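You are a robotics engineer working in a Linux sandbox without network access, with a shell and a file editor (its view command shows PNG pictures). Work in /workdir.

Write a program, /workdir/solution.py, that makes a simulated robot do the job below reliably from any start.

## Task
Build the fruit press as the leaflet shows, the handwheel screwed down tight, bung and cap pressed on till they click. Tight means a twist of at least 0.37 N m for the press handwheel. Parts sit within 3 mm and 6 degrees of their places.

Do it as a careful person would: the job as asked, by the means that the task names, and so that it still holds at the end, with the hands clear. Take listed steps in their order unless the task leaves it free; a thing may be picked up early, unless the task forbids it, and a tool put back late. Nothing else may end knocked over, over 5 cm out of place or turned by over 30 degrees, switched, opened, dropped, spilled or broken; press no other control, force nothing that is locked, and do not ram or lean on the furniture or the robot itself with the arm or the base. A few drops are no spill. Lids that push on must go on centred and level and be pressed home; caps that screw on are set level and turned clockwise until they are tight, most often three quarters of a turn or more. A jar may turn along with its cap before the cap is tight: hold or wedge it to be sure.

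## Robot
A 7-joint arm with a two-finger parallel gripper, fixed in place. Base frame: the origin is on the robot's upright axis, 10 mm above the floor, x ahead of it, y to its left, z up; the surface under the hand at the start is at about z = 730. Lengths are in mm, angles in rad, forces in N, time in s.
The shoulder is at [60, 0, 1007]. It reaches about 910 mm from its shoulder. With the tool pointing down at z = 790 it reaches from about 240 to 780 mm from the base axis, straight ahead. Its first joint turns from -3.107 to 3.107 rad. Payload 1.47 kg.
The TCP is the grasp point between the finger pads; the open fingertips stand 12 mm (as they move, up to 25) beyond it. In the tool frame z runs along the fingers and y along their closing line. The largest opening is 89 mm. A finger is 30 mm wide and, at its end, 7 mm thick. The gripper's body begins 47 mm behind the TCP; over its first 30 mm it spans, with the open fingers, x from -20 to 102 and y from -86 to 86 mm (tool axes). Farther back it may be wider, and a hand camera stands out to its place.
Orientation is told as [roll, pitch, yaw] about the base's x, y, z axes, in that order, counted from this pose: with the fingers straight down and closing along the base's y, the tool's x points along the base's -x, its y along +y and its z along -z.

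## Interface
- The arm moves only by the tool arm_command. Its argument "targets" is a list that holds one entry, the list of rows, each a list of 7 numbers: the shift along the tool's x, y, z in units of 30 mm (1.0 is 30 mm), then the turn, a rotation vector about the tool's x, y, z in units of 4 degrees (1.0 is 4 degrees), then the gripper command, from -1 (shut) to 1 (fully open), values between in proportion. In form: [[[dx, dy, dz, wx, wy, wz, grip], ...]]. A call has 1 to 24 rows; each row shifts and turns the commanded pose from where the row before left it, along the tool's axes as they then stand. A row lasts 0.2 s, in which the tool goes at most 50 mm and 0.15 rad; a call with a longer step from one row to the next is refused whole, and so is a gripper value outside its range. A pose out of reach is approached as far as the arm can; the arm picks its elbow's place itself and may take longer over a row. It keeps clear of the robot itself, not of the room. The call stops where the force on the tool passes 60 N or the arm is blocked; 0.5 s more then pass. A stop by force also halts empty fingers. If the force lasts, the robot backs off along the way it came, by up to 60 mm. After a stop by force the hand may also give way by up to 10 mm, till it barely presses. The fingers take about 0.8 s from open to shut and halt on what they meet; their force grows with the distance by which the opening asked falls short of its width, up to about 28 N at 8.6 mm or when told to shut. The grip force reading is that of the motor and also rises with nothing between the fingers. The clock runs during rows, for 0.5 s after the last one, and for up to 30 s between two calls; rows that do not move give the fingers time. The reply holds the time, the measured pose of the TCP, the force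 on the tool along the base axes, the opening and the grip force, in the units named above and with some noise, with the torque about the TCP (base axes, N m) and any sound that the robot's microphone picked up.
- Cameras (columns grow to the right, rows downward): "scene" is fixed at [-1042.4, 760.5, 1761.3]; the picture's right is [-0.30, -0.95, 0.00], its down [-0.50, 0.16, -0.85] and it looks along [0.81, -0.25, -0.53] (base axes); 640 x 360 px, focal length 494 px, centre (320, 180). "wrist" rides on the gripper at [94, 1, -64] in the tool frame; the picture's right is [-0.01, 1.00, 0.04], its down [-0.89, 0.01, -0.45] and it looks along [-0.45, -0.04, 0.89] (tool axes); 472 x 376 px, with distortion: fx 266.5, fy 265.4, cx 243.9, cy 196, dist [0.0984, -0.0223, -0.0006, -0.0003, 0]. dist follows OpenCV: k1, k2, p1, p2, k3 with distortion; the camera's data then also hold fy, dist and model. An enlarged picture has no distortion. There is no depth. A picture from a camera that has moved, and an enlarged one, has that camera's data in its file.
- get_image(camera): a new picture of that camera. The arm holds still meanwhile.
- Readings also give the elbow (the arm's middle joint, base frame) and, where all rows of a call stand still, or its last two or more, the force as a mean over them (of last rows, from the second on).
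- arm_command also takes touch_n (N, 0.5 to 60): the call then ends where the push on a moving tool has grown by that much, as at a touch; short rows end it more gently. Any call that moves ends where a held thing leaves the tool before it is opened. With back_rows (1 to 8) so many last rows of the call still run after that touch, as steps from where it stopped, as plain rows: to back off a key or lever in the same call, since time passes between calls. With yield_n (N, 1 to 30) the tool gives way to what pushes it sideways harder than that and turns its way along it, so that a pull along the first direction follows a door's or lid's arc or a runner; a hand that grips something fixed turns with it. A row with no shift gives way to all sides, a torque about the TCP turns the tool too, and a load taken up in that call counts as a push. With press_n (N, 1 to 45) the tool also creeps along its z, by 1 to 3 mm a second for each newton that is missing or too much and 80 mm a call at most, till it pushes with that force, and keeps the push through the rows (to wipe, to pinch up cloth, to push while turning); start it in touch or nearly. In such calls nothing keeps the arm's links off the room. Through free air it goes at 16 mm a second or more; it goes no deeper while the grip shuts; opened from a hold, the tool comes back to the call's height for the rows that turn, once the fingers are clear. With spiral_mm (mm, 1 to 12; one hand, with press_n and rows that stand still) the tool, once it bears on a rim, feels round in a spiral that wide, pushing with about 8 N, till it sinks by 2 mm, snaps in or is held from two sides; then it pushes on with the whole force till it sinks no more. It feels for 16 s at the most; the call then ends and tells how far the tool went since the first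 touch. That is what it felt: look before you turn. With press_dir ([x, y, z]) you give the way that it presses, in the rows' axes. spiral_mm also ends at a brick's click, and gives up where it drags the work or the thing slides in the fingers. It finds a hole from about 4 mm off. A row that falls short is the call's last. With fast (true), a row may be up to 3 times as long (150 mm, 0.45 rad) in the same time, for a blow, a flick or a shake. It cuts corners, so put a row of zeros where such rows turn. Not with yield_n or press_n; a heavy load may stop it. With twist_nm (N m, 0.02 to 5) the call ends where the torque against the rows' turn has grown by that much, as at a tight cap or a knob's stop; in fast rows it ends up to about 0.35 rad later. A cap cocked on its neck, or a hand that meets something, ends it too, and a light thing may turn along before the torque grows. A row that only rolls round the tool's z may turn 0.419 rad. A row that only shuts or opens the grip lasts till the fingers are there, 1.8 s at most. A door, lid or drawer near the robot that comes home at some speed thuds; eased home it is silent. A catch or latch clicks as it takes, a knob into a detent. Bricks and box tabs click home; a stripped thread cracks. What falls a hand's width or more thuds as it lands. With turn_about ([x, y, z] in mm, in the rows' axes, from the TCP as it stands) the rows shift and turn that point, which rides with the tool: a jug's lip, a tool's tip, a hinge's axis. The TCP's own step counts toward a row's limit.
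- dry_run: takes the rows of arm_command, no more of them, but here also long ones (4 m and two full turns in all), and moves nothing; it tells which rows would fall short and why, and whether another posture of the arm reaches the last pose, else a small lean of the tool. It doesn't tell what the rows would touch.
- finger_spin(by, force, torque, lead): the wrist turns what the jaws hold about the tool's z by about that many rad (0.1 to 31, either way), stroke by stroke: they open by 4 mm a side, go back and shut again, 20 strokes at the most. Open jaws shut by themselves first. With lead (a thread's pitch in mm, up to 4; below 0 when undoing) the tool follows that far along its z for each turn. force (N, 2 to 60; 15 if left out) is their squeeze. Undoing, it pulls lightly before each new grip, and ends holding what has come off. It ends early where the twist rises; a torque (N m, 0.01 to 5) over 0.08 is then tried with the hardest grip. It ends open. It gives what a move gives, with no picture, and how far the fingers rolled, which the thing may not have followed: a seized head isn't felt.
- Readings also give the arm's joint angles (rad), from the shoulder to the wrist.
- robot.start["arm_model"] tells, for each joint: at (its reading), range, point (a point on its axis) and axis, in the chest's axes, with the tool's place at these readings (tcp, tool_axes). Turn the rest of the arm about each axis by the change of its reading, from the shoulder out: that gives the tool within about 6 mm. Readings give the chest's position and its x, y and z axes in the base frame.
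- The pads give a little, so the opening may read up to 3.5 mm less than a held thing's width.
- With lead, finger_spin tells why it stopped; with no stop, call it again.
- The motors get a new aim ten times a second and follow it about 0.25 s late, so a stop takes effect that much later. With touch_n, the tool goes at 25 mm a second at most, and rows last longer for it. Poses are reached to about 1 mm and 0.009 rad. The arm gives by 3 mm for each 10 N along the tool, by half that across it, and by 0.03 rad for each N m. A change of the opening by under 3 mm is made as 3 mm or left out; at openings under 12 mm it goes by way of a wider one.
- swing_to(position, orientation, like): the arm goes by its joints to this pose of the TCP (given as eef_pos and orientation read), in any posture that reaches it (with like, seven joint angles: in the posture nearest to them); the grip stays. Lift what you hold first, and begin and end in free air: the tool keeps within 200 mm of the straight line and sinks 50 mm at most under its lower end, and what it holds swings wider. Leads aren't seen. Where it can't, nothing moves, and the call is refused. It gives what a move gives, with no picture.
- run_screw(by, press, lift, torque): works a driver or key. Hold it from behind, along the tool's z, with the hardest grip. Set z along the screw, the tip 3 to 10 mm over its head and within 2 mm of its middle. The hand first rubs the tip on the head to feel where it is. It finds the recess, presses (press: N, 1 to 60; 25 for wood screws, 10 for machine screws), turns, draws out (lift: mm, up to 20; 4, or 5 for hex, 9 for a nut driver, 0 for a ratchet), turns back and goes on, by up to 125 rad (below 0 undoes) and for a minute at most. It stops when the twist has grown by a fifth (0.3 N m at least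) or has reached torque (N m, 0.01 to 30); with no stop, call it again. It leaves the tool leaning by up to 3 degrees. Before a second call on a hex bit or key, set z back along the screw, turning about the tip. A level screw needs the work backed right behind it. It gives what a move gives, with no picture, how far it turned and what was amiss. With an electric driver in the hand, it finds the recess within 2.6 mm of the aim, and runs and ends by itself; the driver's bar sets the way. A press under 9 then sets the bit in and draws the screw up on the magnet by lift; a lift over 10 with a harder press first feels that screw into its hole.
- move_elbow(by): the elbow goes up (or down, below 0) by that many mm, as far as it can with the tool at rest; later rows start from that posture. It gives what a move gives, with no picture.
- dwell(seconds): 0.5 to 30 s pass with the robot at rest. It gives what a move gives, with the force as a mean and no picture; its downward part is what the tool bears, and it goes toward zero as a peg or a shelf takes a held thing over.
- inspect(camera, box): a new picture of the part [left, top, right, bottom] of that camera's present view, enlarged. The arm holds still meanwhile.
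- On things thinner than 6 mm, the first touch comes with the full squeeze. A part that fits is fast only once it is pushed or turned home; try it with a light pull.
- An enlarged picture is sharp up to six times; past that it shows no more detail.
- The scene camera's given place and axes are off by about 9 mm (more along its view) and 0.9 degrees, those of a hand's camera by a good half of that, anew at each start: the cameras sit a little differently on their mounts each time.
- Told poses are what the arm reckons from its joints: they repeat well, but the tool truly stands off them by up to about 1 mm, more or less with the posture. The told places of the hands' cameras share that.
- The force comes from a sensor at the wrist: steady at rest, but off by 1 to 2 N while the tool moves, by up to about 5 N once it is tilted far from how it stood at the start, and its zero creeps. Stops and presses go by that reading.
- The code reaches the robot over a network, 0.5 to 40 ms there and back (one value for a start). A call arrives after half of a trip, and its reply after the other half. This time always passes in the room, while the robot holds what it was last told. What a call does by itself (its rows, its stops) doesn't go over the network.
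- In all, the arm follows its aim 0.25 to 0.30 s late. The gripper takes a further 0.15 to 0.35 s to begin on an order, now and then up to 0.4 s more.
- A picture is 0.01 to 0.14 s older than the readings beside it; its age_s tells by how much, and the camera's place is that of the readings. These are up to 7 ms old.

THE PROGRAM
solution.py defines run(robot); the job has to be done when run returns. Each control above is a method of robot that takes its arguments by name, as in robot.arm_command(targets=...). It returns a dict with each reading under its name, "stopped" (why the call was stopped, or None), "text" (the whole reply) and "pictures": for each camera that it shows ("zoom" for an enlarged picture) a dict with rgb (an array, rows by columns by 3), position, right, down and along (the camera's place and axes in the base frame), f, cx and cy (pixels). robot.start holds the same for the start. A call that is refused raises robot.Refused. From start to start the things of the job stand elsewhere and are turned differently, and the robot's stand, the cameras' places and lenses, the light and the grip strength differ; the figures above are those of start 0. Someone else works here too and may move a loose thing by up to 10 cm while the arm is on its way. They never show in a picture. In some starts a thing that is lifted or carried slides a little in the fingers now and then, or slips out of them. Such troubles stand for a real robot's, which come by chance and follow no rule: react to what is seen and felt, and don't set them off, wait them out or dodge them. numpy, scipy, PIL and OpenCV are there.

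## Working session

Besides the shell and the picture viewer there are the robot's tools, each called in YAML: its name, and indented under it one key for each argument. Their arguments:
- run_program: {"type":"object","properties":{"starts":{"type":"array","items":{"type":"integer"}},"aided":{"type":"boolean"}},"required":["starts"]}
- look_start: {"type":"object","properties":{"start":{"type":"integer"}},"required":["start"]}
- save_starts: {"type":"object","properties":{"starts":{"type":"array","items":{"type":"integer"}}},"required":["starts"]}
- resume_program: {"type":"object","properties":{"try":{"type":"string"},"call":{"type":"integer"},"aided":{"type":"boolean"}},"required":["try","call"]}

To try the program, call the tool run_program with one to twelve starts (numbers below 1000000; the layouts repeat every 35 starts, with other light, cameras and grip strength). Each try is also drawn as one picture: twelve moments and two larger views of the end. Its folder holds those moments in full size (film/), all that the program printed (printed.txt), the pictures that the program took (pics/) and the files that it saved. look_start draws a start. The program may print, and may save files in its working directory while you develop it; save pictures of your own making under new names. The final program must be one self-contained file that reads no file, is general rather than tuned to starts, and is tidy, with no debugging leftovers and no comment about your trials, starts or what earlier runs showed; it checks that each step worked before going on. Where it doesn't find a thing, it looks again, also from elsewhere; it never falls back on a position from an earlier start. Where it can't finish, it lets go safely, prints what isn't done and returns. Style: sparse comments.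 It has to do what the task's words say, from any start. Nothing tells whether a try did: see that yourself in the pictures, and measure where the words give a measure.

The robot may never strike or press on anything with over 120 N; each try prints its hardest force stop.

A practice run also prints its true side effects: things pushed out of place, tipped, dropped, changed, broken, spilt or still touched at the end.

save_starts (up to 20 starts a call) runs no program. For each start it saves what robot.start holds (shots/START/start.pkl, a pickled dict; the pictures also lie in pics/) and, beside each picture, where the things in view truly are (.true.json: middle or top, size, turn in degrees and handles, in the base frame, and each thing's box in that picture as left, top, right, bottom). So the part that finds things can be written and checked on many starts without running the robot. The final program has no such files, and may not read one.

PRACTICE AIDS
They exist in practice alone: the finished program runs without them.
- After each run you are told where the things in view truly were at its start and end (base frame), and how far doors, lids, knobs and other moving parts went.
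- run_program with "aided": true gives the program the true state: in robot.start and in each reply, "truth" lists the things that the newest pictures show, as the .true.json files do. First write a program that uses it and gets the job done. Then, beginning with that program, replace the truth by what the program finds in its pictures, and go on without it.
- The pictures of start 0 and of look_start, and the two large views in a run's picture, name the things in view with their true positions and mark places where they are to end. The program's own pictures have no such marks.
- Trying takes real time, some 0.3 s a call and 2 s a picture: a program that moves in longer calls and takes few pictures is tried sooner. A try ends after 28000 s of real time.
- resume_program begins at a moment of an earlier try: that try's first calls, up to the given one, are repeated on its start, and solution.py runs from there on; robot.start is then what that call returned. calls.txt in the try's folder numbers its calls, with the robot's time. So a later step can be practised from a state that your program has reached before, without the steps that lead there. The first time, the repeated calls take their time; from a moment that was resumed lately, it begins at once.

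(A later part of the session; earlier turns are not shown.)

```bash
cd /workdir; cat dev/src/a_geom.py dev/src/b_arm.py dev/src/c_view.py
```

```text
"""Builds the fruit press: bung, grid, staves, hoop, plate, blocks, thrust ring, handwheel, cap.

Lengths are in mm, angles in rad. The hand camera is calibrated on the table's grain, every
part is found by fitting its outline, and moves are checked against a model of the table top.
"""
import collections
import contextlib
import functools
import itertools

import cv2
import numpy as np
from scipy.ndimage import maximum_filter1d
from scipy.optimize import least_squares
from scipy.spatial.transform import Rotation

UP = np.array([0.0, 0.0, 1.0])
SHOULDER = np.array([60.0, 0.0, 1007.0])
JOINT_STIFFNESS = np.array([1.5e6, 1.0e6, 0.8e6])
FINGERS_DOWN = np.diag([-1.0, 1.0, -1.0])
DEG = np.pi / 180
CORNERS = np.array(list(itertools.product((-1, 1), repeat=3)))
np.set_printoptions(suppress=True, linewidth=170, precision=1)  #dbg


class Trouble(Exception):
    """A step did not work."""


class Dropped(Trouble):
    """The held part left the fingers."""


class OutOfReach(Trouble):
    """The arm could not get there."""


class Missing(Trouble):
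    """A part is not where it was."""


class Lost(Trouble):
    """A part is nowhere to be seen."""


class BaseMoved(Trouble):
    """The base is not where it was."""


def unit(v):
    return v / np.maximum(np.linalg.norm(v, axis=-1, keepdims=True), 1e-9)


def wrap(angle):
    return (angle + np.pi) % (2 * np.pi) - np.pi


def heading(angle):
    return np.stack([np.cos(angle), np.sin(angle), np.zeros_like(angle, float)], -1)


def turn(vector):
    return cv2.Rodrigues(np.array(vector, float))[0]


def turn_vector(matrix):
    return Rotation.from_matrix(matrix).as_rotvec()


def yawed(angle):
    return turn([0, 0, angle])


def swing(a, b):
    """The shortest rotation vector that takes direction a to direction b."""
    axis = np.cross(a, b)
    return unit(axis) * np.arctan2(np.linalg.norm(axis), a @ b)


def azimuth(p):
    return np.arctan2(p[1] - SHOULDER[1], p[0] - SHOULDER[0])


def apart(a, b):
    return np.linalg.norm((a - b)[..., :2], axis=-1)


def polar(angle, radius, z):
    return SHOULDER * [1, 1, 0] + radius * heading(angle) + z * UP


class Pose:
    def __init__(self, p=(0, 0, 0), R=np.eye(3)):
        self.p, self.R = np.array(p, float), R

    def __matmul__(self, other):
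        if isinstance(other, Pose):
            return Pose(self @ other.p, self.R @ other.R)
        return np.asarray(other) @ self.R.T + self.p

    def __add__(self, shift):
        return Pose(self.p + shift, self.R)

    def inv(self):
        return Pose(-self.R.T @ self.p, self.R.T)

    @property
    def yaw(self):
        return np.arctan2(self.R[1, 0], self.R[0, 0])

    @property
    def tilt(self):
        return np.arccos(np.clip(self.R[2, 2], -1, 1))


def hand_axes(yaw, lean=0.0):
    """Tool axes with the camera toward yaw; a positive lean raises the camera."""
    return yawed(yaw + np.pi) @ turn([0, lean, 0]) @ FINGERS_DOWN


def to_arm_coordinates(pose):
    """Azimuth, radius, height, roll and tilt, in which straight paths avoid the wrist's stop."""
    angle, tilt = azimuth(pose.p), swing(-UP, pose.R[:, 2])
    roll = wrap(Pose(R=turn(-tilt) @ pose.R).yaw - angle)
    return np.r_[angle, apart(pose.p, SHOULDER), pose.p[2], roll, (yawed(-angle) @ tilt)[:2]]


def from_arm_coordinates(c):
    return Pose(polar(*c[:3]), turn(yawed(c[0]) @ [c[4], c[5], 0]) @ hand_axes(c[0] + c[3]))


def wrist_centre(pose):
    flange = pose.p - 247 * pose.R[:, 2]
    across = heading(azimuth(flange) + np.pi / 2)
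    return flange - 76 * unit(np.cross(pose.R[:, 2], across))


def stretch(pose):
    return np.linalg.norm(wrist_centre(pose) - SHOULDER)


def in_reach(pose):
    return 200 < stretch(pose) < 640 and apart(wrist_centre(pose), SHOULDER) > 180 and abs(to_arm_coordinates(pose)[3]) < 2.55


def within_reach(c):
    """The pose at these arm coordinates, moved in or out as far as the arm needs."""
    for _ in range(60):
        pose = from_arm_coordinates(c)
        far, near = stretch(pose) > 642, apart(wrist_centre(pose), SHOULDER) < 180
        if not far and not near:
            break
        c[1] += -5 if far else 5
    return pose


def upright_posture(pose):
    """Rough joint angles that reach the pose with the elbow straight up."""
    upper, fore, upper_bend, fore_bend = 297.7, 351.2, 0.177, 0.2225
    wrist, c = wrist_centre(pose) - SHOULDER, to_arm_coordinates(pose)
    span = min(np.linalg.norm(wrist), upper + fore - 1)
    shoulder = (np.arctan2(np.hypot(*wrist[:2]), wrist[2]) - upper_bend
                - np.arccos((upper ** 2 + span ** 2 - fore ** 2) / (2 * upper * span)))
    elbow = np.arccos((span ** 2 - upper ** 2 - fore ** 2) / (2 * upper * fore)) + upper_bend + fore_bend
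    return np.array([np.arctan2(wrist[1], wrist[0]), shoulder, 0, elbow, 0, np.pi - shoulder - elbow + c[5], -c[3]])
class Arm:
    """Turns poses into rows, and keeps an estimate of the pose that the arm was last told."""

    def __init__(self, robot):
        self.robot = robot
        self.grip = 1.0
        self.heard = ""
        self.read(robot.start)
        self.resync()

    def read(self, reply):
        self.reply = reply
        axes = Rotation.from_euler("xyz", reply["orientation"]).as_matrix() @ FINGERS_DOWN
        self.pose = Pose(reply["eef_pos"], axes)
        self.width, self.twist = reply["width"], reply["moment"][2]
        self.force = np.array(reply.get("mean force", reply["ft_force"]))
        self.heard += reply.get("heard") or ""
        if reply.get("stopped") and "as was asked" not in reply["stopped"]: print("   STOPPED", reply["t"], reply["stopped"][:90], self.pose.p, [f.name for f in traceback.extract_stack()[-6:-1]])  #dbg
        if reply.get("heard"): print("   heard", reply["heard"], reply["t"])  #dbg
        return reply

    def resync(self):
        self.aim, self.shift_doubt, self.turn_doubt = self.pose, 1.0, 1.0

    def rows(self, poses, step, angle):
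        rows, at = [], self.aim
        for pose in poses:
            shift, spin = pose.p - at.p, turn_vector(at.R.T @ pose.R)
            n = int(max(np.linalg.norm(shift) / step, np.linalg.norm(spin) / angle)) + 1
            for k in range(n):
                along = (at.R @ turn(spin * k / n)).T @ shift / n
                rows.append(np.r_[along / 30, spin / n / (4 * DEG), self.grip].tolist())
            at = pose
        return rows

    def can_follow(self, poses):
        picks = np.unique(np.linspace(0, len(poses) - 1, 24).round().astype(int))
        try:
            reply = self.robot.dry_run(targets=[self.rows([poses[k] for k in picks], 4000, 7)])
        except self.robot.Refused:
            return False
        text = reply["text"]
        if "would fall short" in text: print("   dry", text[text.find("("):][:130])  #dbg
        return "would fall short" not in text or ("joint 1 at" in text and "another posture" in text)

    def check_load(self):
        if "left the tool" in (self.reply["stopped"] or ""):
            self.resync()
            raise Dropped("it slipped out of the fingers")

    def send(self, rows, **options):
        """Runs rows and returns why they stopped, if they did."""
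        for k in range(0, len(rows), 24):
            reply = self.read(self.robot.arm_command(targets=[rows[k:k + 24]], **options))
            why = reply["stopped"]
            self.check_load()
            if why or "out of reach" in reply["text"]:
                return why or "out of reach"
        return None

    def follow(self, poses, step=30.0):
        """Moves through free air."""
        way = np.linalg.norm(poses[-1].p - self.aim.p)
        why = self.send(self.rows(poses, step, 0.14))
        if why:
            self.resync()
            print("   follow stopped:", self.reply["text"][:400])  #dbg
            raise (Trouble if "force" in why else OutOfReach)(why)
        goal = poses[-1]
        self.shift_doubt += self.turn_doubt * (way / 150) ** 2 + 0.02
        self.turn_doubt += 0.01
        self.shift_doubt += 10 * (np.linalg.norm(self.pose.p - goal.p) > 2.5)
        self.turn_doubt += 10 * (np.linalg.norm(turn_vector(self.pose.R @ goal.R.T)) > 0.02)
        self.shift_doubt /= 1 + self.shift_doubt
        self.turn_doubt /= 1 + self.turn_doubt
        self.aim = Pose(goal.p + self.shift_doubt * (self.pose.p - goal.p),
                        turn(self.turn_doubt * turn_vector(self.pose.R @ goal.R.T)) @ goal.R)

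    def pose_at(self, angles):
        """Where these joint angles put the tool."""
        model = self.robot.start["arm_model"]
        pose = Pose(model["tcp"], Rotation.from_matrix(np.transpose(model["tool_axes"])).as_matrix())
        for point, axis, angle in list(zip(model["point"], model["axis"], angles - model["at"]))[::-1]:
            pose = Pose(point, turn(angle * unit(np.array(axis)))) @ Pose(point).inv() @ pose
        return pose + self.reply["chest position"]

    def swing_to(self, pose, like):
        """Moves by the joints, and tells whether the robot took that on."""
        angles = Rotation.from_matrix(pose.R @ FINGERS_DOWN).as_euler("xyz")
        try:
            self.read(self.robot.swing_to(position=pose.p.tolist(), orientation=angles.tolist(), like=like.tolist()))
        except self.robot.Refused as refusal:
            print("   swing refused", str(refusal)[:150])  #dbg
            return False
        self.resync()
        self.check_load()
        if self.reply["stopped"]:
            raise Trouble(self.reply["stopped"])
        return True

    def straighten(self):
        """Brings the elbow upright while the tool stays put."""
        return self.swing_to(self.aim, upright_posture(self.aim))

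    def feel(self, shift, force, step=4.9):
        """Moves straight until the push grows by force; tells whether it touched."""
        start, way = self.aim, unit(shift)
        why = self.send(self.rows([start + shift], step, 1), touch_n=force)
        self.aim = start + (way * ((self.pose.p - start.p) @ way) if why else shift)
        if why and "as much as was asked" not in why:
            self.resync()
            raise Trouble(why)
        return bool(why)

    def press(self, force, rows=4, roll=0.0):
        """Pushes straight down with that force, aiming inward by as much as the joints give outward."""
        across = heading(azimuth(self.pose.p) + np.pi / 2)
        levers = np.cross(across, self.pose.p - [SHOULDER, self.reply["elbow"], wrist_centre(self.pose)])
        way = -unit(levers.T @ (levers[:, 2] / JOINT_STIFFNESS) + 0.3 * UP)
        self.send([[0, 0, 0, 0, 0, float(roll / rows / (4 * DEG)), self.grip]] * rows,
                  press_n=float(np.clip(-way[2] * force, 1, 45)), press_dir=(way @ self.aim.R).tolist())
        self.resync_loaded()

    def resync_loaded(self):
        self.resync()
        self.aim, self.shift_doubt = self.pose + -self.force * [0.25, 0.25, 0.45], 10.0

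    def ease(self):
        """Takes a push back."""
        for _ in range(4):
            self.press(1)
            if self.force[2] < 5:
                break

    def jaws(self, opening):
        self.grip = float(np.clip(opening / 44.5 - 1, -1, 1))
        self.read(self.robot.arm_command(targets=[[[0] * 6 + [self.grip]]]))
TONE_STEPS = 10000


def camera_pose(picture):
    u, _, v = np.linalg.svd(np.array([picture["right"], picture["down"], picture["along"]]).T)
    return Pose(picture["position"], u @ v)


class View:
    """An undistorted picture with its camera."""

    def __init__(self, picture, correction):
        self.rgb = picture["rgb"]  #dbg
        self.f, self.centre = picture["f"], np.array([picture["cx"], picture["cy"]]) - 0.5
        self.told = camera_pose(picture)
        self.camera = self.told @ correction
        self.packed = np.uint16(TONE_STEPS * np.log(blur(np.float32(picture["rgb"]), 0.8) + 20))
        self.clear = np.zeros(self.packed.shape[:2], np.uint8)
        self.clear[2:-2, 2:-2] = 1

    def project(self, points):
        c = (points - self.camera.p) @ self.camera.R
        return c[..., :2] / np.maximum(c[..., 2:], 1.0) * self.f + self.centre

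    def at_pixels(self, uv):
        """Log colours at a 2-D array of pixels, and where these are usable."""
        uv = uv.astype(np.float32)
        return (np.float32(cv2.remap(self.packed, uv, None, cv2.INTER_LINEAR, borderMode=cv2.BORDER_REPLICATE)) / TONE_STEPS,
                cv2.remap(self.clear, uv, None, cv2.INTER_NEAREST) > 0)

    def sample(self, points):
        return self.at_pixels(self.project(points))

    def hide(self, corners):
        outline = cv2.convexHull(self.project(corners).clip(-2e4, 2e4).astype(np.int32))
        cv2.fillConvexPoly(self.clear, outline, 0)


class HandCamera:
    def __init__(self, arm):
        self.arm = arm
        self.lens = arm.robot.start["pictures"]["wrist"]
        self.told_mount = arm.pose.inv() @ camera_pose(self.lens)
        self.correction = Pose()

    @property
    def mount(self):
        return self.told_mount @ self.correction

    def standpoint(self, target, distance, roll, slant=0.0):
        """The tool pose that shows target clear of the fingers, slant away from straight down."""
        axes = hand_axes(azimuth(target) + roll, 0.3 + slant)
        ray = np.array([-np.sin(0.3), 0, np.cos(0.3)])
        return Pose(target - axes @ (self.mount.p + distance * ray), axes)

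    def take(self, box=(0, 0, 1, 1)):
        height, width = self.lens["rgb"].shape[:2]
        box = (np.clip(box, 0, 1) * [width, height, width, height]).round().astype(int).tolist()
        picture = self.arm.robot.inspect(camera="wrist", box=box)["pictures"]["zoom"]
        view = View(picture, self.correction)
        view.tool = view.told @ self.told_mount.inv()
        for solid in finger_solids(self.arm.width):
            view.hide(view.tool @ solid.corners(1.0 if self.correction.p.any() else 7.0))
        return view

    def zoom(self, target, radius):
        c = (self.arm.pose @ self.mount).inv() @ target
        size = np.array(self.lens["rgb"].shape[1::-1])
        depth = max(c[2], 30.0)
        half = max(self.lens["f"] * radius * np.linalg.norm(c) / depth ** 2, 31)
        middle = c[:2] / depth * self.lens["f"] + [self.lens["cx"], self.lens["cy"]]
        middle = np.clip(middle, 20, size - 20)
        return self.take(np.r_[(middle - half) / size, (middle + half) / size])


def level_grid(low, high, pitch, z):
    x, y = np.meshgrid(np.arange(low[0], high[0], pitch), np.arange(low[1], high[1], pitch))
    return np.dstack([x, y, np.full_like(x, z)])


def blur(image, sigma):
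    return cv2.GaussianBlur(image, (0, 0), sigma)


def grain_matches(views, centre, z, search):
    """Pairs of camera rays that show the same patch of the table."""
    pitch, half = 1.3, 12
    reach = half + search
    grid = level_grid(centre - 340, centre + 340, pitch, z)
    grains = []
    for view in views:
        tone, usable = view.sample(grid)
        band = blur(tone.mean(2), 0.6) - blur(tone.mean(2), 3)
        usable = cv2.erode(usable.astype(np.uint8), np.ones((2 * half + 3,) * 2, np.uint8))
        usable = np.pad(usable[reach:-reach, reach:-reach], reach)
        grains.append((band / np.sqrt(blur(band * band, 4) + 1e-4), usable))
    matches = []
    for i, (a, usable) in enumerate(grains):
        spots = cv2.goodFeaturesToTrack(a, 90, 0.05, 18, mask=usable, blockSize=15)
        for x, y in [] if spots is None else spots[:, 0].astype(int):
            patch = a[y - half:y + half + 1, x - half:x + half + 1]
            for j, (b, seen) in enumerate(grains):
                if i == j or not seen[y, x]:
                    continue
                window = b[y - reach:y + reach + 1, x - reach:x + reach + 1]
                score = cv2.matchTemplate(window, patch, cv2.TM_CCOEFF_NORMED)
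                _, best, _, (u, v) = cv2.minMaxLoc(score)
                if best < 0.65 or min(u, v) == 0 or max(u, v) == 2 * search:
                    continue
                before, after = score[[v, v - 1], [u - 1, u]], score[[v, v + 1], [u + 1, u]]
                peak = [u, v] + (after - before) / (4 * best - 2 * (after + before) + 1e-9)
                other = grid[y, x] + pitch * np.r_[peak - search, 0]
                matches.append([i, j, *(views[i].camera.inv() @ grid[y, x]), *(views[j].camera.inv() @ other)])
    return np.array(matches)


def calibrate(views, centre, z, doubt):
    """The camera's true seat on the hand and the table's height, from overlapping views."""
    told_p, told_R = np.array([v.told.p for v in views]), np.array([v.told.R for v in views])
    x = guess = np.r_[np.zeros(6), z]
    spread = np.array([5, 5, 5, 0.01, 0.01, 0.01, doubt])

    def gaps(x):
        places, axes = told_p + told_R @ x[:3], told_R @ turn(x[3:6])
        hits, heights = [], 0
        for side in (0, 1):
            k = matches[:, side].astype(int)
            rays = np.einsum("nij,nj->ni", axes[k], matches[:, 2 + 3 * side:5 + 3 * side])
            hits.append(places[k, :2] + rays[:, :2] * (x[6] - places[k, 2:]) / rays[:, 2:])
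            heights = heights + places[k, 2:] - x[6]
        return np.r_[((hits[0] - hits[1]) * 800 / heights).ravel(), (x - guess) / spread]

    for search, tolerances in ((22, (6, 1.5)), (6, (0.8,)), (3, (0.4,))):
        matches = grain_matches(views, centre, x[6], search)
        if len(matches) < 60:
            raise Trouble("the table shows too little to calibrate the camera")
        for tolerance in tolerances:
            x = least_squares(gaps, x, loss="cauchy", f_scale=tolerance, x_scale=spread).x
        correction = Pose(x[:3], turn(x[3:6]))
        for view in views:
            view.camera = view.told @ correction
    print("cal", len(matches), x * [1, 1, 1, 1e3, 1e3, 1e3, 1], round(np.median(abs(gaps(x))), 2))  #dbg
    return correction, x[6]


def redness(tone):
    return tone[..., 0] - tone[..., 1]


def reddest_disc(views, z):
    """Roughly where the press's tray is."""
    grid = level_grid([-300, -950], [1000, 950], 5.0, z)
    total, count = 0, 1e-3
    for view in views:
        tone, usable = view.sample(grid)
        if usable.any():
            red = redness(tone) - np.median(redness(tone)[usable])
            total, count = total + usable * red.clip(0, 0.7), count + usable
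    disc = cv2.getStructuringElement(cv2.MORPH_ELLIPSE, (43, 43)).astype(float)
    score = cv2.filter2D(total / count, -1, disc / disc.sum())
    score[abs(apart(grid, SHOULDER) - 550) > 300] = 0
    x, y = cv2.minMaxLoc(score)[3]
    return grid[y, x]
```

```bash
cd /workdir; cat dev/src/d_solids.py dev/src/e_find.py dev/src/ef_clues.py
```

```text
class Box:
    def __init__(self, low, high):
        self.middle = (np.array(low, float) + high) / 2
        self.half = abs(self.middle - low)

    def corners(self, grow=0.0):
        return self.middle + (self.half + grow) * CORNERS

    def distance(self, points):
        d = abs(points - self.middle) - self.half
        return np.linalg.norm(d.clip(0), axis=-1) + d.max(-1).clip(None, 0)

    def surface(self, spacing):
        steps = [np.linspace(-1, 1, int(2 * half / spacing) + 2) for half in self.half]
        lattice = np.array(list(itertools.product(*steps)))
        return self.middle + self.half * lattice[abs(lattice).max(1) == 1]

    def edges(self, eye, spacing):
        """Rows of point and direction along the edges."""
        rows = []
        for axis, along in enumerate(np.eye(3)):
            starts = self.corners()[CORNERS[:, axis] < 0]
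            length = 2 * self.half[axis]
            points = (starts[:, None] + fractions(length, spacing) * length * along).reshape(-1, 3)
            rows.append(np.hstack([points, 0 * points + along]))
        return np.vstack(rows)


class Tube:
    def __init__(self, outer, inner, bottom, top):
        self.outer, self.inner, self.bottom, self.top = outer, inner, bottom, top

    def distance(self, points):
        r, z = np.hypot(points[..., 0], points[..., 1]), points[..., 2]
        across = np.maximum(r - self.outer, self.inner - r) if self.inner else r - self.outer
        along = np.maximum(z - self.top, self.bottom - z)
        return np.hypot(across.clip(0), along.clip(0)) + np.maximum(across, along).clip(None, 0)

    def edges(self, eye, spacing):
        rows = []
        for r, z in itertools.product({self.outer, self.inner} - {0}, (self.bottom, self.top)):
            a = 2 * np.pi * fractions(2 * np.pi * r, spacing)[:, 0]
            rows.append(np.c_[r * heading(a) + z * UP, heading(a + np.pi / 2)])
        if np.hypot(*eye[:2]) > self.outer:
            z = self.bottom + (self.top - self.bottom) * fractions(self.top - self.bottom, spacing)
            for side in (-1, 1):
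                a = np.arctan2(eye[1], eye[0]) + side * np.arccos(self.outer / np.hypot(*eye[:2]))
                rows.append(np.c_[self.outer * heading(a) + z * UP, 0 * z + UP])
        return np.vstack(rows)


class Copies:
    """A solid put at a pose, and repeated evenly round the z axis."""

    def __init__(self, solid, pose=Pose(), count=1):
        self.solid, self.pose, self.count = solid, pose, count

    def distance(self, points):
        if self.count > 1:
            angle = wrap(np.arctan2(points[..., 1], points[..., 0]) * self.count) / self.count
            points = np.hypot(points[..., :1], points[..., 1:2]) * heading(angle) + points * UP
        return self.solid.distance(self.pose.inv() @ points)

    def edges(self, eye, spacing):
        rows = []
        for k in range(self.count):
            pose = Pose(R=yawed(2 * np.pi * k / self.count)) @ self.pose
            own = self.solid.edges(pose.inv() @ eye, spacing)
            rows.append(np.c_[pose @ own[:, :3], own[:, 3:] @ pose.R.T])
        return np.vstack(rows)


def fractions(length, spacing):
    n = int(length / spacing) + 1
    return (np.arange(n)[:, None] + 0.5) / n


# Shapes at the kit's nominal size; the true size is measured on the base.
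FLOOR, DRAIN_TOP, SOCKET_TOP, RIM = 33.0, 42.7, 47.0, 51.5
HOOP_SEAT, STAVE_TOP, SPINDLE_TOP = 105.5, 123.0, 188.0
SOCKET_RADIUS, DRAIN_RADIUS = 57.0, 84.0
RACK_SLOTS = [np.array([x, y, 6.0]) for x in (-84, -42, 0, 42, 84) for y in (-32, 32)]
STAVE = Box([-4.7, -13.7, 0.3], [4.7, 13.7, 89.7])
RACK = Box([-105, -64, 0], [105, 64, 20])
SHAPES = {
    "base": [Tube(106.6, 100.7, 28, RIM), Tube(103, 0, 29, FLOOR), Tube(6, 0, 30, 186.6), Tube(4.6, 0, 180, SPINDLE_TOP),
             Copies(Tube(11.1, 8.55, 30, DRAIN_TOP), Pose([DRAIN_RADIUS, 0, 0])),
             *[Copies(Box([x0, y0, 30], [x1, y1, SOCKET_TOP]), count=10) for x0, x1, y0, y1 in
               ((62.8, 67.2, -8.7, 8.7), (47, 51.4, -8.7, 8.7), (53, 61, 14.9, 17.3), (53, 61, -17.3, -14.9))]],
    "bung": [Tube(10.35, 0, 9, 36), Tube(8, 0, 1.2, 38), Tube(6.8, 0, 0, 5)],
    "drain grid": [Tube(43.5, 9, 0, 2.6), Tube(11.8, 7, 0, 16)],
    "stave": [STAVE],
    "hoop": [Tube(65.5, 54.7, 17.5, 20.5), Tube(69, 65, 0, 18)],
    "pressing plate": [Tube(48, 12, 0, 13), Tube(17.4, 6.7, 0, 60)],
    "block": [Tube(25.7, 6.8, 0, 20)],
    "thrust ring": [Tube(17, 6.6, 0, 8)],
    "handwheel": [Tube(14.6, 6.3, 2, 17), *[Copies(knob, Pose([21.5, 0, 0]), 6) for knob in
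                                            (Tube(6.6, 0, 2.6, 15.4), Tube(4.4, 0, 0, 18))]],
    "cap": [Tube(10.8, 6.5, 0, 16.5), Tube(9.5, 0, 10, 18.8), Tube(1, 0, 12, 20)],
    "rack": [RACK],
    "full rack": [RACK, *[Copies(STAVE, Pose(slot)) for slot in RACK_SLOTS]],
    "leaflet": [Copies(Box([0, -240, 0], [5, 240, 340]), Pose(R=turn([0, 29 * DEG, 0]))), Box([100, -230, 0], [230, 230, 170])],
}


class Thing:
    def __init__(self, kind, pose, size):
        self.kind, self.pose, self.size = kind, pose, size
        self.solids = SHAPES[kind]
        self.frame = np.vstack([solid.edges(UP, 6.0)[:, :3] for solid in self.solids])
        self.bounds = Box(self.frame.min(0), self.frame.max(0))
        self.mapped = None, None, None
        self.faint, self.missed = False, []

    def copy(self, pose=None):
        return Thing(self.kind, pose or self.pose, self.size)

    def end_for_end(self):
        return self.turned_to(yawed(np.pi) @ self.pose.R)

    def at(self, points):
        return self.pose @ (self.size * np.asarray(points, float))

    @property
    def middle(self):
        return self.at(self.bounds.middle)

    @property
    def lying(self):
        return bool(self.pose.tilt > 0.6)

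    @property
    def radius(self):
        return self.size * np.linalg.norm(self.frame - self.bounds.middle, axis=1).max()

    @property
    def lowest(self):
        return self.at(self.frame)[:, 2].min()

    @property
    def probes(self):
        """A few points on the edges, about the middle."""
        return np.float32(self.size * (np.random.default_rng(0).permutation(self.frame)[:40] - self.bounds.middle))

    def turned_to(self, axes):
        return self.copy(Pose(self.middle, axes) @ Pose(-self.size * self.bounds.middle))

    def distance(self, points):
        own = self.pose.inv() @ points / self.size
        return self.size * np.min([solid.distance(own) for solid in self.solids], axis=0)

    def outline(self, eye, spacing, others=()):
        """Points and directions of the edges that show from eye."""
        own_eye = self.pose.inv() @ eye / self.size
        edges = np.vstack([solid.edges(own_eye, spacing) for solid in self.solids])
        points, along = self.at(edges[:, :3]), edges[:, 3:] @ self.pose.R.T
        rays = unit(eye - points)
        shows = np.linalg.norm(np.cross(along, rays), axis=1) > 0.3
        for thing in (self, *others):
            nearest = ((thing.middle - points) * rays).sum(1)
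            miss = np.linalg.norm(points + nearest[:, None] * rays - thing.middle, axis=1)
            chord = np.sqrt((thing.radius ** 2 - miss ** 2).clip(0))
            way = (nearest - chord).clip(0)
            for k in range(30):
                live = np.flatnonzero(shows & (way < nearest + chord))
                if not len(live):
                    break
                gap = thing.distance(points[live] + way[live, None] * rays[live])
                shows[live] = gap > -0.1
                way[live] += np.maximum(gap + 0.3, 0.7 + 0.25 * k)
        return points[shows], along[shows]

    def heights(self):
        """The corner and the heights of a map of the thing from above, in cells of 1 mm."""
        if self.mapped[0] is not self.pose:
            points = self.at(self.frame)
            low, high = points.min(0), points.max(0)
            grid = level_grid((low - 20).round(), high + 20, 1.0, high[2])
            probes = grid.reshape(-1, 3)
            live = np.arange(len(probes))
            while len(live):
                gap = self.distance(probes[live])
                probes[live, 2] -= gap.clip(0)
                probes[live[probes[live, 2] < low[2]], 2] = 0
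                live = live[(gap > 0.4) & (probes[live, 2] > 0)]
            self.mapped = self.pose, grid[0, 0, :2].astype(int), grid[..., 2].astype(np.float32)
        return self.mapped[1:]


def gap(things, points):
    return min((thing.distance(points).min() for thing in things), default=np.inf)


def fingertip(opening):
    """How far the fingertips stand beyond the TCP."""
    return float(np.interp(opening, [25, 50, 70, 89], [25.5, 23.3, 19.3, 12.9]))


def finger_solids(opening):
    tip, y = fingertip(opening), opening / 2
    parts = ((15, y, y + 7, tip - 18, tip), (16, y, y + 13, tip - 62, tip - 15),
             (17, y * 0.7, y + 26, tip - 75, tip - 42))
    return [Box([-x, side * y0, z0], [x, side * y1, z1]) for x, y0, y1, z0, z1 in parts for side in (-1, 1)]


@functools.lru_cache(None)
def hand_cloud(opening):
    """Points on the fingers, the gripper's body and the flange."""
    body = [Box([-21, -50, -46], [21, 50, -80]), Box([-38, -53, -100], [38, 53, -150]),
            Box([-58, -35, -73], [-20, 35, -118]), Box([-17, -opening / 2 - 40, -40], [17, opening / 2 + 40, -85]),
            Box([-48, -48, -150], [48, 48, -290])]
    return np.vstack([box.surface(4) for box in finger_solids(opening)] + [box.surface(9) for box in body])
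def edge_directions(tone):
    """Cosine and sine of twice the edges' angle, fading where there is no edge."""
    gx, gy = cv2.Sobel(tone, -1, 1, 0) / 4, cv2.Sobel(tone, -1, 0, 1) / 4
    xx, yy, xy = (np.einsum("ijk,ijk->ij", a, b) for a, b in ((gx, gx), (gy, gy), (gx, gy)))
    energy = np.maximum(xx + yy, 0.5 * cv2.dilate(xx + yy, None)) + 0.015
    return (xx - yy) / energy, 2 * xy / energy


class EdgeMap:
    """Edge directions on level planes over a patch of the table, fused from many views."""

    def __init__(self, views, low, high, table, pitch=1.5):
        self.grid, self.pitch, self.levels = level_grid(low, high, pitch, table), pitch, {}
        self.views, self.windows = views, []
        for view in views:
            seen = view.sample(self.grid[::8, ::8])[1] | view.sample(self.grid[::8, ::8] + 100 * UP)[1]
            x, y, w, h = 8 * np.array(cv2.boundingRect(seen.astype(np.uint8)))
            if min(w, h) > 8:
                self.windows.append((view, np.s_[y:y + h, x:x + w]))

    def level(self, z):
        """Doubled edge angles as two channels, then the colour as three."""
        if z not in self.levels:
            total = np.zeros(self.grid.shape[:2] + (6,), np.float32)
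            for view, window in self.windows:
                tone, usable = view.sample(self.grid[window] + z * UP)
                usable = cv2.erode(usable.astype(np.float32), None)
                total[window] += usable[..., None] * np.dstack([*edge_directions(tone), tone, usable])
            self.levels[z] = total[..., :5] / np.maximum(total[..., 5:], min(len(self.windows), 1.4) or 1)
        return self.levels[z]

    def tint(self, colour, width):
        """From 0 to 1, how far patches up to that width stand out toward a colour."""
        kernel = np.ones((int(width / self.pitch),) * 2, np.uint8)
        image = blur(self.level(12)[..., 2:] @ colour, 3 / self.pitch)
        ground = cv2.morphologyEx(image, cv2.MORPH_OPEN, kernel)
        usual = np.median([np.median(view.packed[::8, ::8] @ colour) for view in self.views]) / TONE_STEPS
        excess = image - ground - (ground - usual - 0.4).clip(0)
        return blur(excess, width / self.pitch / 14).clip(0, 1) ** 2

    def correlate(self, image, points, weights):
        cells = points[:, :2] / self.pitch
        half = int(abs(cells).max()) + 2
        x, y = (cells.round().astype(int) + half).T
        result = []
        for channel, weight in zip(cv2.split(image), weights):
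            kernel = np.zeros((2 * half + 1,) * 2, np.float32)
            np.add.at(kernel, (y, x), weight)
            result.append(cv2.filter2D(channel, -1, kernel, borderType=cv2.BORDER_CONSTANT))
        return result

    def match(self, points, along):
        """For each cell, how well an outline round the origin fits when shifted there."""
        doubled = 2 * np.arctan2(along[:, 0], -along[:, 1])
        heights, score = 3 * (points[:, 2] / 3).round(), 0
        for z in np.unique(heights):
            here = heights == z
            if here.mean() > 0.04:
                weights = np.cos(doubled[here]), np.sin(doubled[here])
                score = score + sum(self.correlate(self.level(z)[..., :2], points[here], weights))
        return score / len(points)

    def candidates(self, model, yaws, count, weight=1.0):
        """The best places and their scores for a thing that rests as the model does."""
        points, along = model.outline(1e4 * UP, self.pitch)
        best, best_yaw = np.zeros(self.grid.shape[:2]), 0
        for yaw in yaws:
            score = self.match(points @ yawed(-yaw), along @ yawed(-yaw)) * weight
            best, best_yaw = np.maximum(best, score), np.where(score > best, yaw, best_yaw)
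        found = []
        for _ in range(count):
            _, score, _, (x, y) = cv2.minMaxLoc(best)
            found.append((score, Thing(model.kind, Pose(self.grid[y, x], yawed(best_yaw[y, x])) @ model.pose, model.size)))
            cv2.circle(best, (x, y), int(15 / self.pitch), 0, -1)
        return found


def edge_profiles(thing, view, reach, others):
    """Colour steps across the thing's outline, and how shift, turn and growth move that outline."""
    points, along = thing.outline(view.camera.p, 0.7 if thing.kind == "stave" else np.clip(thing.radius / 30, 1, 2.5), others)
    rays = unit(points - view.camera.p)
    across = unit(np.cross(rays, along))
    line = points[:, None] + np.linspace(-1.2, 1.2, 49)[:, None] * reach * across[:, None]
    if not len(points):
        return np.zeros((0, 41)), np.zeros((0, 7))
    tones, usable = zip(*[view.sample(line + step * along[:, None]) for step in (-0.8, -0.4, 0, 0.4, 0.8)])
    tone = cv2.GaussianBlur(np.mean(tones, 0), (7, 1), 1.2)
    lag = int(np.clip(round(10 / reach), 1, 4))
    steps = np.linalg.norm(np.roll(tone, lag, 1) - np.roll(tone, -lag, 1), axis=2)[:, 4:-4]
    arm = points - thing.pose.p
    motion = np.c_[across, np.cross(arm, across), (arm * across).sum(1)]
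    keep = np.all(usable, axis=(0, 2))
    return steps[keep], motion[keep]


def fit(thing, views, freedom, reaches=(4, 2, 1.5), others=()):
    """Moves thing onto its edges in the views, and returns the share of its outline that shows.

    The rows of freedom are likely changes: shift, turn about the thing's origin and growth.
    """
    views = [view for view in views if view.sample(thing.at(thing.frame)[None])[1].mean() > 0.1]
    if not views:
        return 0.0
    done, support = np.zeros(len(freedom)), 0.0
    random = np.random.default_rng(0)
    for reach in reaches:
        steps, motion = map(np.vstack, zip(*[edge_profiles(thing, view, reach, others) for view in views]))
        if len(steps) < 12:
            return 0.0
        slope, rows, pitch = motion @ freedom.T, np.arange(len(steps)), reach / 20
        merit = steps / (steps.max(1, keepdims=True) + 0.08)
        merit = np.pad(merit - merit.mean(1, keepdims=True), ((0, 0), (1, 1)))
        spread = np.linalg.cholesky(np.linalg.inv(slope.T @ slope / len(slope) * (4 / reach) ** 2 + np.eye(len(done))))
        some, x = rows[::len(rows) // 700 + 1], np.zeros(len(done))
        for scale in (1, 0.5, 0.2):
            trials = np.vstack([x, x + scale * random.normal(size=(500, len(x))) @ spread.T])
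            cells = (slope[some] @ trials.T / pitch + 21.5).clip(0, 42).astype(int)
            x = trials[np.argmax(merit[some[:, None], cells].mean(0) - 0.002 * ((trials + done) ** 2).sum(1))]
        left, middle, right = steps[:, :-2], steps[:, 1:-1], steps[:, 2:]
        places = pitch * (np.arange(-19, 20) + (right - left) / np.maximum(4 * middle - 2 * (left + right), 1e-6))
        peaks = ((middle > left) & (middle >= right)) * middle / (0.5 * middle.max(1, keepdims=True) + 0.5 * middle + 0.05)
        for _ in range(6):
            near = peaks / (1 + ((places - (slope @ x)[:, None]) / (0.3 * reach)) ** 2) ** 2
            pick = near.argmax(1)
            weighted = slope.T * near[rows, pick] * 200 / len(rows)
            x = np.linalg.solve(weighted @ slope + np.eye(len(x)), weighted @ places[rows, pick] - done)
        change, done, support = x @ freedom, done + x, near[rows, pick].mean()
        thing.pose = Pose(thing.pose.p + change[:3], turn(change[3:6]) @ thing.pose.R)
        thing.size *= 1 + change[6]
    return support


def freedom(level=0.0, height=0.0, tilt=0.0, yaw=0.0, growth=0.0):
    rows = np.diag([level, level, height, tilt, tilt, yaw, growth])
    return rows[rows.any(1)]
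class Clues:
    """The edges in some views, sorted into eight directions, for finding a part in any pose."""

    def __init__(self, views, known, table):
        self.views, self.known, self.table, self.maps = views, known, table, []
        for view in views:
            cosine, sine = edge_directions(np.float32(view.packed) / TONE_STEPS)
            self.maps.append(np.float32([(cosine * c + sine * s).clip(0) ** 2 * view.clear
                                         for c, s, _ in heading(np.arange(8) * np.pi / 4)]))

    def rub_out_known(self):
        for view, maps in zip(self.views, self.maps):
            explained = np.zeros(maps.shape, np.uint8)
            for thing in self.known:
                direction, y, x = self.cells(view, *self.in_camera(thing, view))
                explained[(direction + [[-1], [0], [1]]) % 8, y, x] = 1
            maps *= [1 - cv2.dilate(mask, None, iterations=2) for mask in explained]

    def in_camera(self, thing, view):
        points, along = thing.outline(view.camera.p, 2.0, [other for other in self.known if other is not thing])
        return (view.camera.inv() @ points).T, (along @ view.camera.R).T

    @staticmethod
    def cells(view, points, along):
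        """Direction, row and column of edges that are given by their coordinates in the camera's frame."""
        u, v = points[:2] / points[2].clip(1)
        direction = np.arctan2(along[0] - u * along[2], v * along[2] - along[1]) * (8 / np.pi) + 8.5
        x, y = ((w * view.f + float(middle + 0.5)).clip(0, size - 1).astype(np.int32)
                for w, middle, size in zip((u, v), view.centre, view.clear.shape[::-1]))
        return direction.astype(np.int32) & 7, y, x

    def spread(self, pixels):
        """The maps with each edge felt that far off, less what is usual thereabouts."""
        result = [maps.copy() for maps in self.maps]
        for maps in result:
            for image, _ in itertools.product(maps, range(pixels)):
                np.maximum(image, cv2.dilate(image, None) * 0.5 ** (1 / pixels), out=image)
            maps -= 0.6 * blur(maps.mean(0), 6)
        return result

    def score(self, thing):
        """How much of a thing's outline shows."""
        values, whole = [], 0
        for view, maps in zip(self.views, self.spread(1)):
            direction, y, x = self.cells(view, *self.in_camera(thing, view))
            values += list(maps[direction, y, x][view.clear[y, x] > 0])
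            whole += len(thing.outline(view.camera.p, 2.0)[0])
        return sum(values) / max(len(values), 0.6 * whole)

    def scores(self, model, middles, axes, spread):
        """Rough scores of many poses at once."""
        directions, outlines = outline_bank(model.kind)
        total = 0
        for view, maps in zip(self.views, spread):
            nearest = (np.einsum("ni,nij->nj", np.float32(view.camera.p - middles), axes) @ directions.T).argmax(1)
            points, along = np.split((np.float32(view.camera.R.T) @ axes @ outlines[nearest]).transpose(1, 0, 2), 2, 2)
            points = points * float(model.size) + np.float32(view.camera.inv() @ middles).T[..., None]
            total += maps[self.cells(view, points, along)].mean(1)
        lowest = middles[:, 2] + (axes[:, 2] @ model.probes.T).min(1)
        return total / len(self.views) - 0.02 * (self.table - 2 - lowest).clip(0)

    def search(self, model, middles, axes):
        """Breeds the best of many poses, and returns the thing at a few distinct ones."""
        random = np.random.default_rng(0)
        for pixels, kept in ((6, 1000), (5, 400), (4, 200), (3, 100), (2, 50), (2, 25), (1, 4)):
            spread = self.spread(pixels)
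            order = np.argsort(-np.concatenate([self.scores(model, middles[k:k + 2000], axes[k:k + 2000], spread)
                                                for k in range(0, len(axes), 2000)]))
            niches = np.c_[middles / 6, axes[:, :, 2] * 3], middles / 40
            best = np.concatenate([order[np.sort(np.unique(cells[order].round(), axis=0, return_index=True)[1])[:count]]
                                   for cells, count in zip(niches, (kept, kept // 4 + 2))])
            if pixels == 1:
                return [model.copy(Pose(middles[k], np.float64(axes[k])) @ Pose(-model.size * model.bounds.middle)) for k in set(best)]
            parents = np.repeat(best, 30000 // len(best))
            steps = random.normal(size=(2, len(parents), 3)) * random.uniform(0, pixels, (len(parents), 1))
            middles = middles[parents] + steps[0] * [1, 1, 2]
            axes = np.float32(Rotation.from_rotvec(steps[1] * 2 / model.radius).as_matrix()) @ axes[parents]


def strew(model, rests, centre, radius, relief, count=300000):
    """Middles and axes of random poses on the relief, many of them as the thing likes to rest."""
    random = np.random.default_rng(0)
    tilts = Rotation.from_rotvec(random.normal(size=(count, 3)) * random.choice([0, 0, 0.2, 0.5, 2], (count, 1)))
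    yaws = Rotation.from_rotvec(random.uniform(0, 2 * np.pi, (count, 1)) * UP)
    axes = np.float32((tilts * yaws).as_matrix() @ random.choice(rests, count))
    middles = centre + heading(random.uniform(0, 2 * np.pi, count)) * radius * random.random((count, 1)) ** 0.7
    for k in range(0, count, 5000):
        points = model.probes @ axes[k:k + 5000].transpose(0, 2, 1) + middles[k:k + 5000, None]
        middles[k:k + 5000, 2] += (relief.at(points) - points[..., 2]).max(1) - 1
    return middles, axes


@functools.lru_cache(None)
def outline_bank(kind):
    """Directions of sight, and for each a few points of the outline about the thing's middle, then their directions."""
    model, directions, outlines = Thing(kind, Pose(), 1.0), unit(Box(-np.ones(3), np.ones(3)).surface(0.3)), []
    for direction in directions:
        points, along = model.outline(model.middle + 350 * direction, 2.0)
        picks = (fractions(31, 1)[:, 0] * len(points)).astype(int)
        outlines.append(np.vstack([points[picks] - model.middle, along[picks]]).T)
    return np.float32(directions), np.float32(outlines)
```

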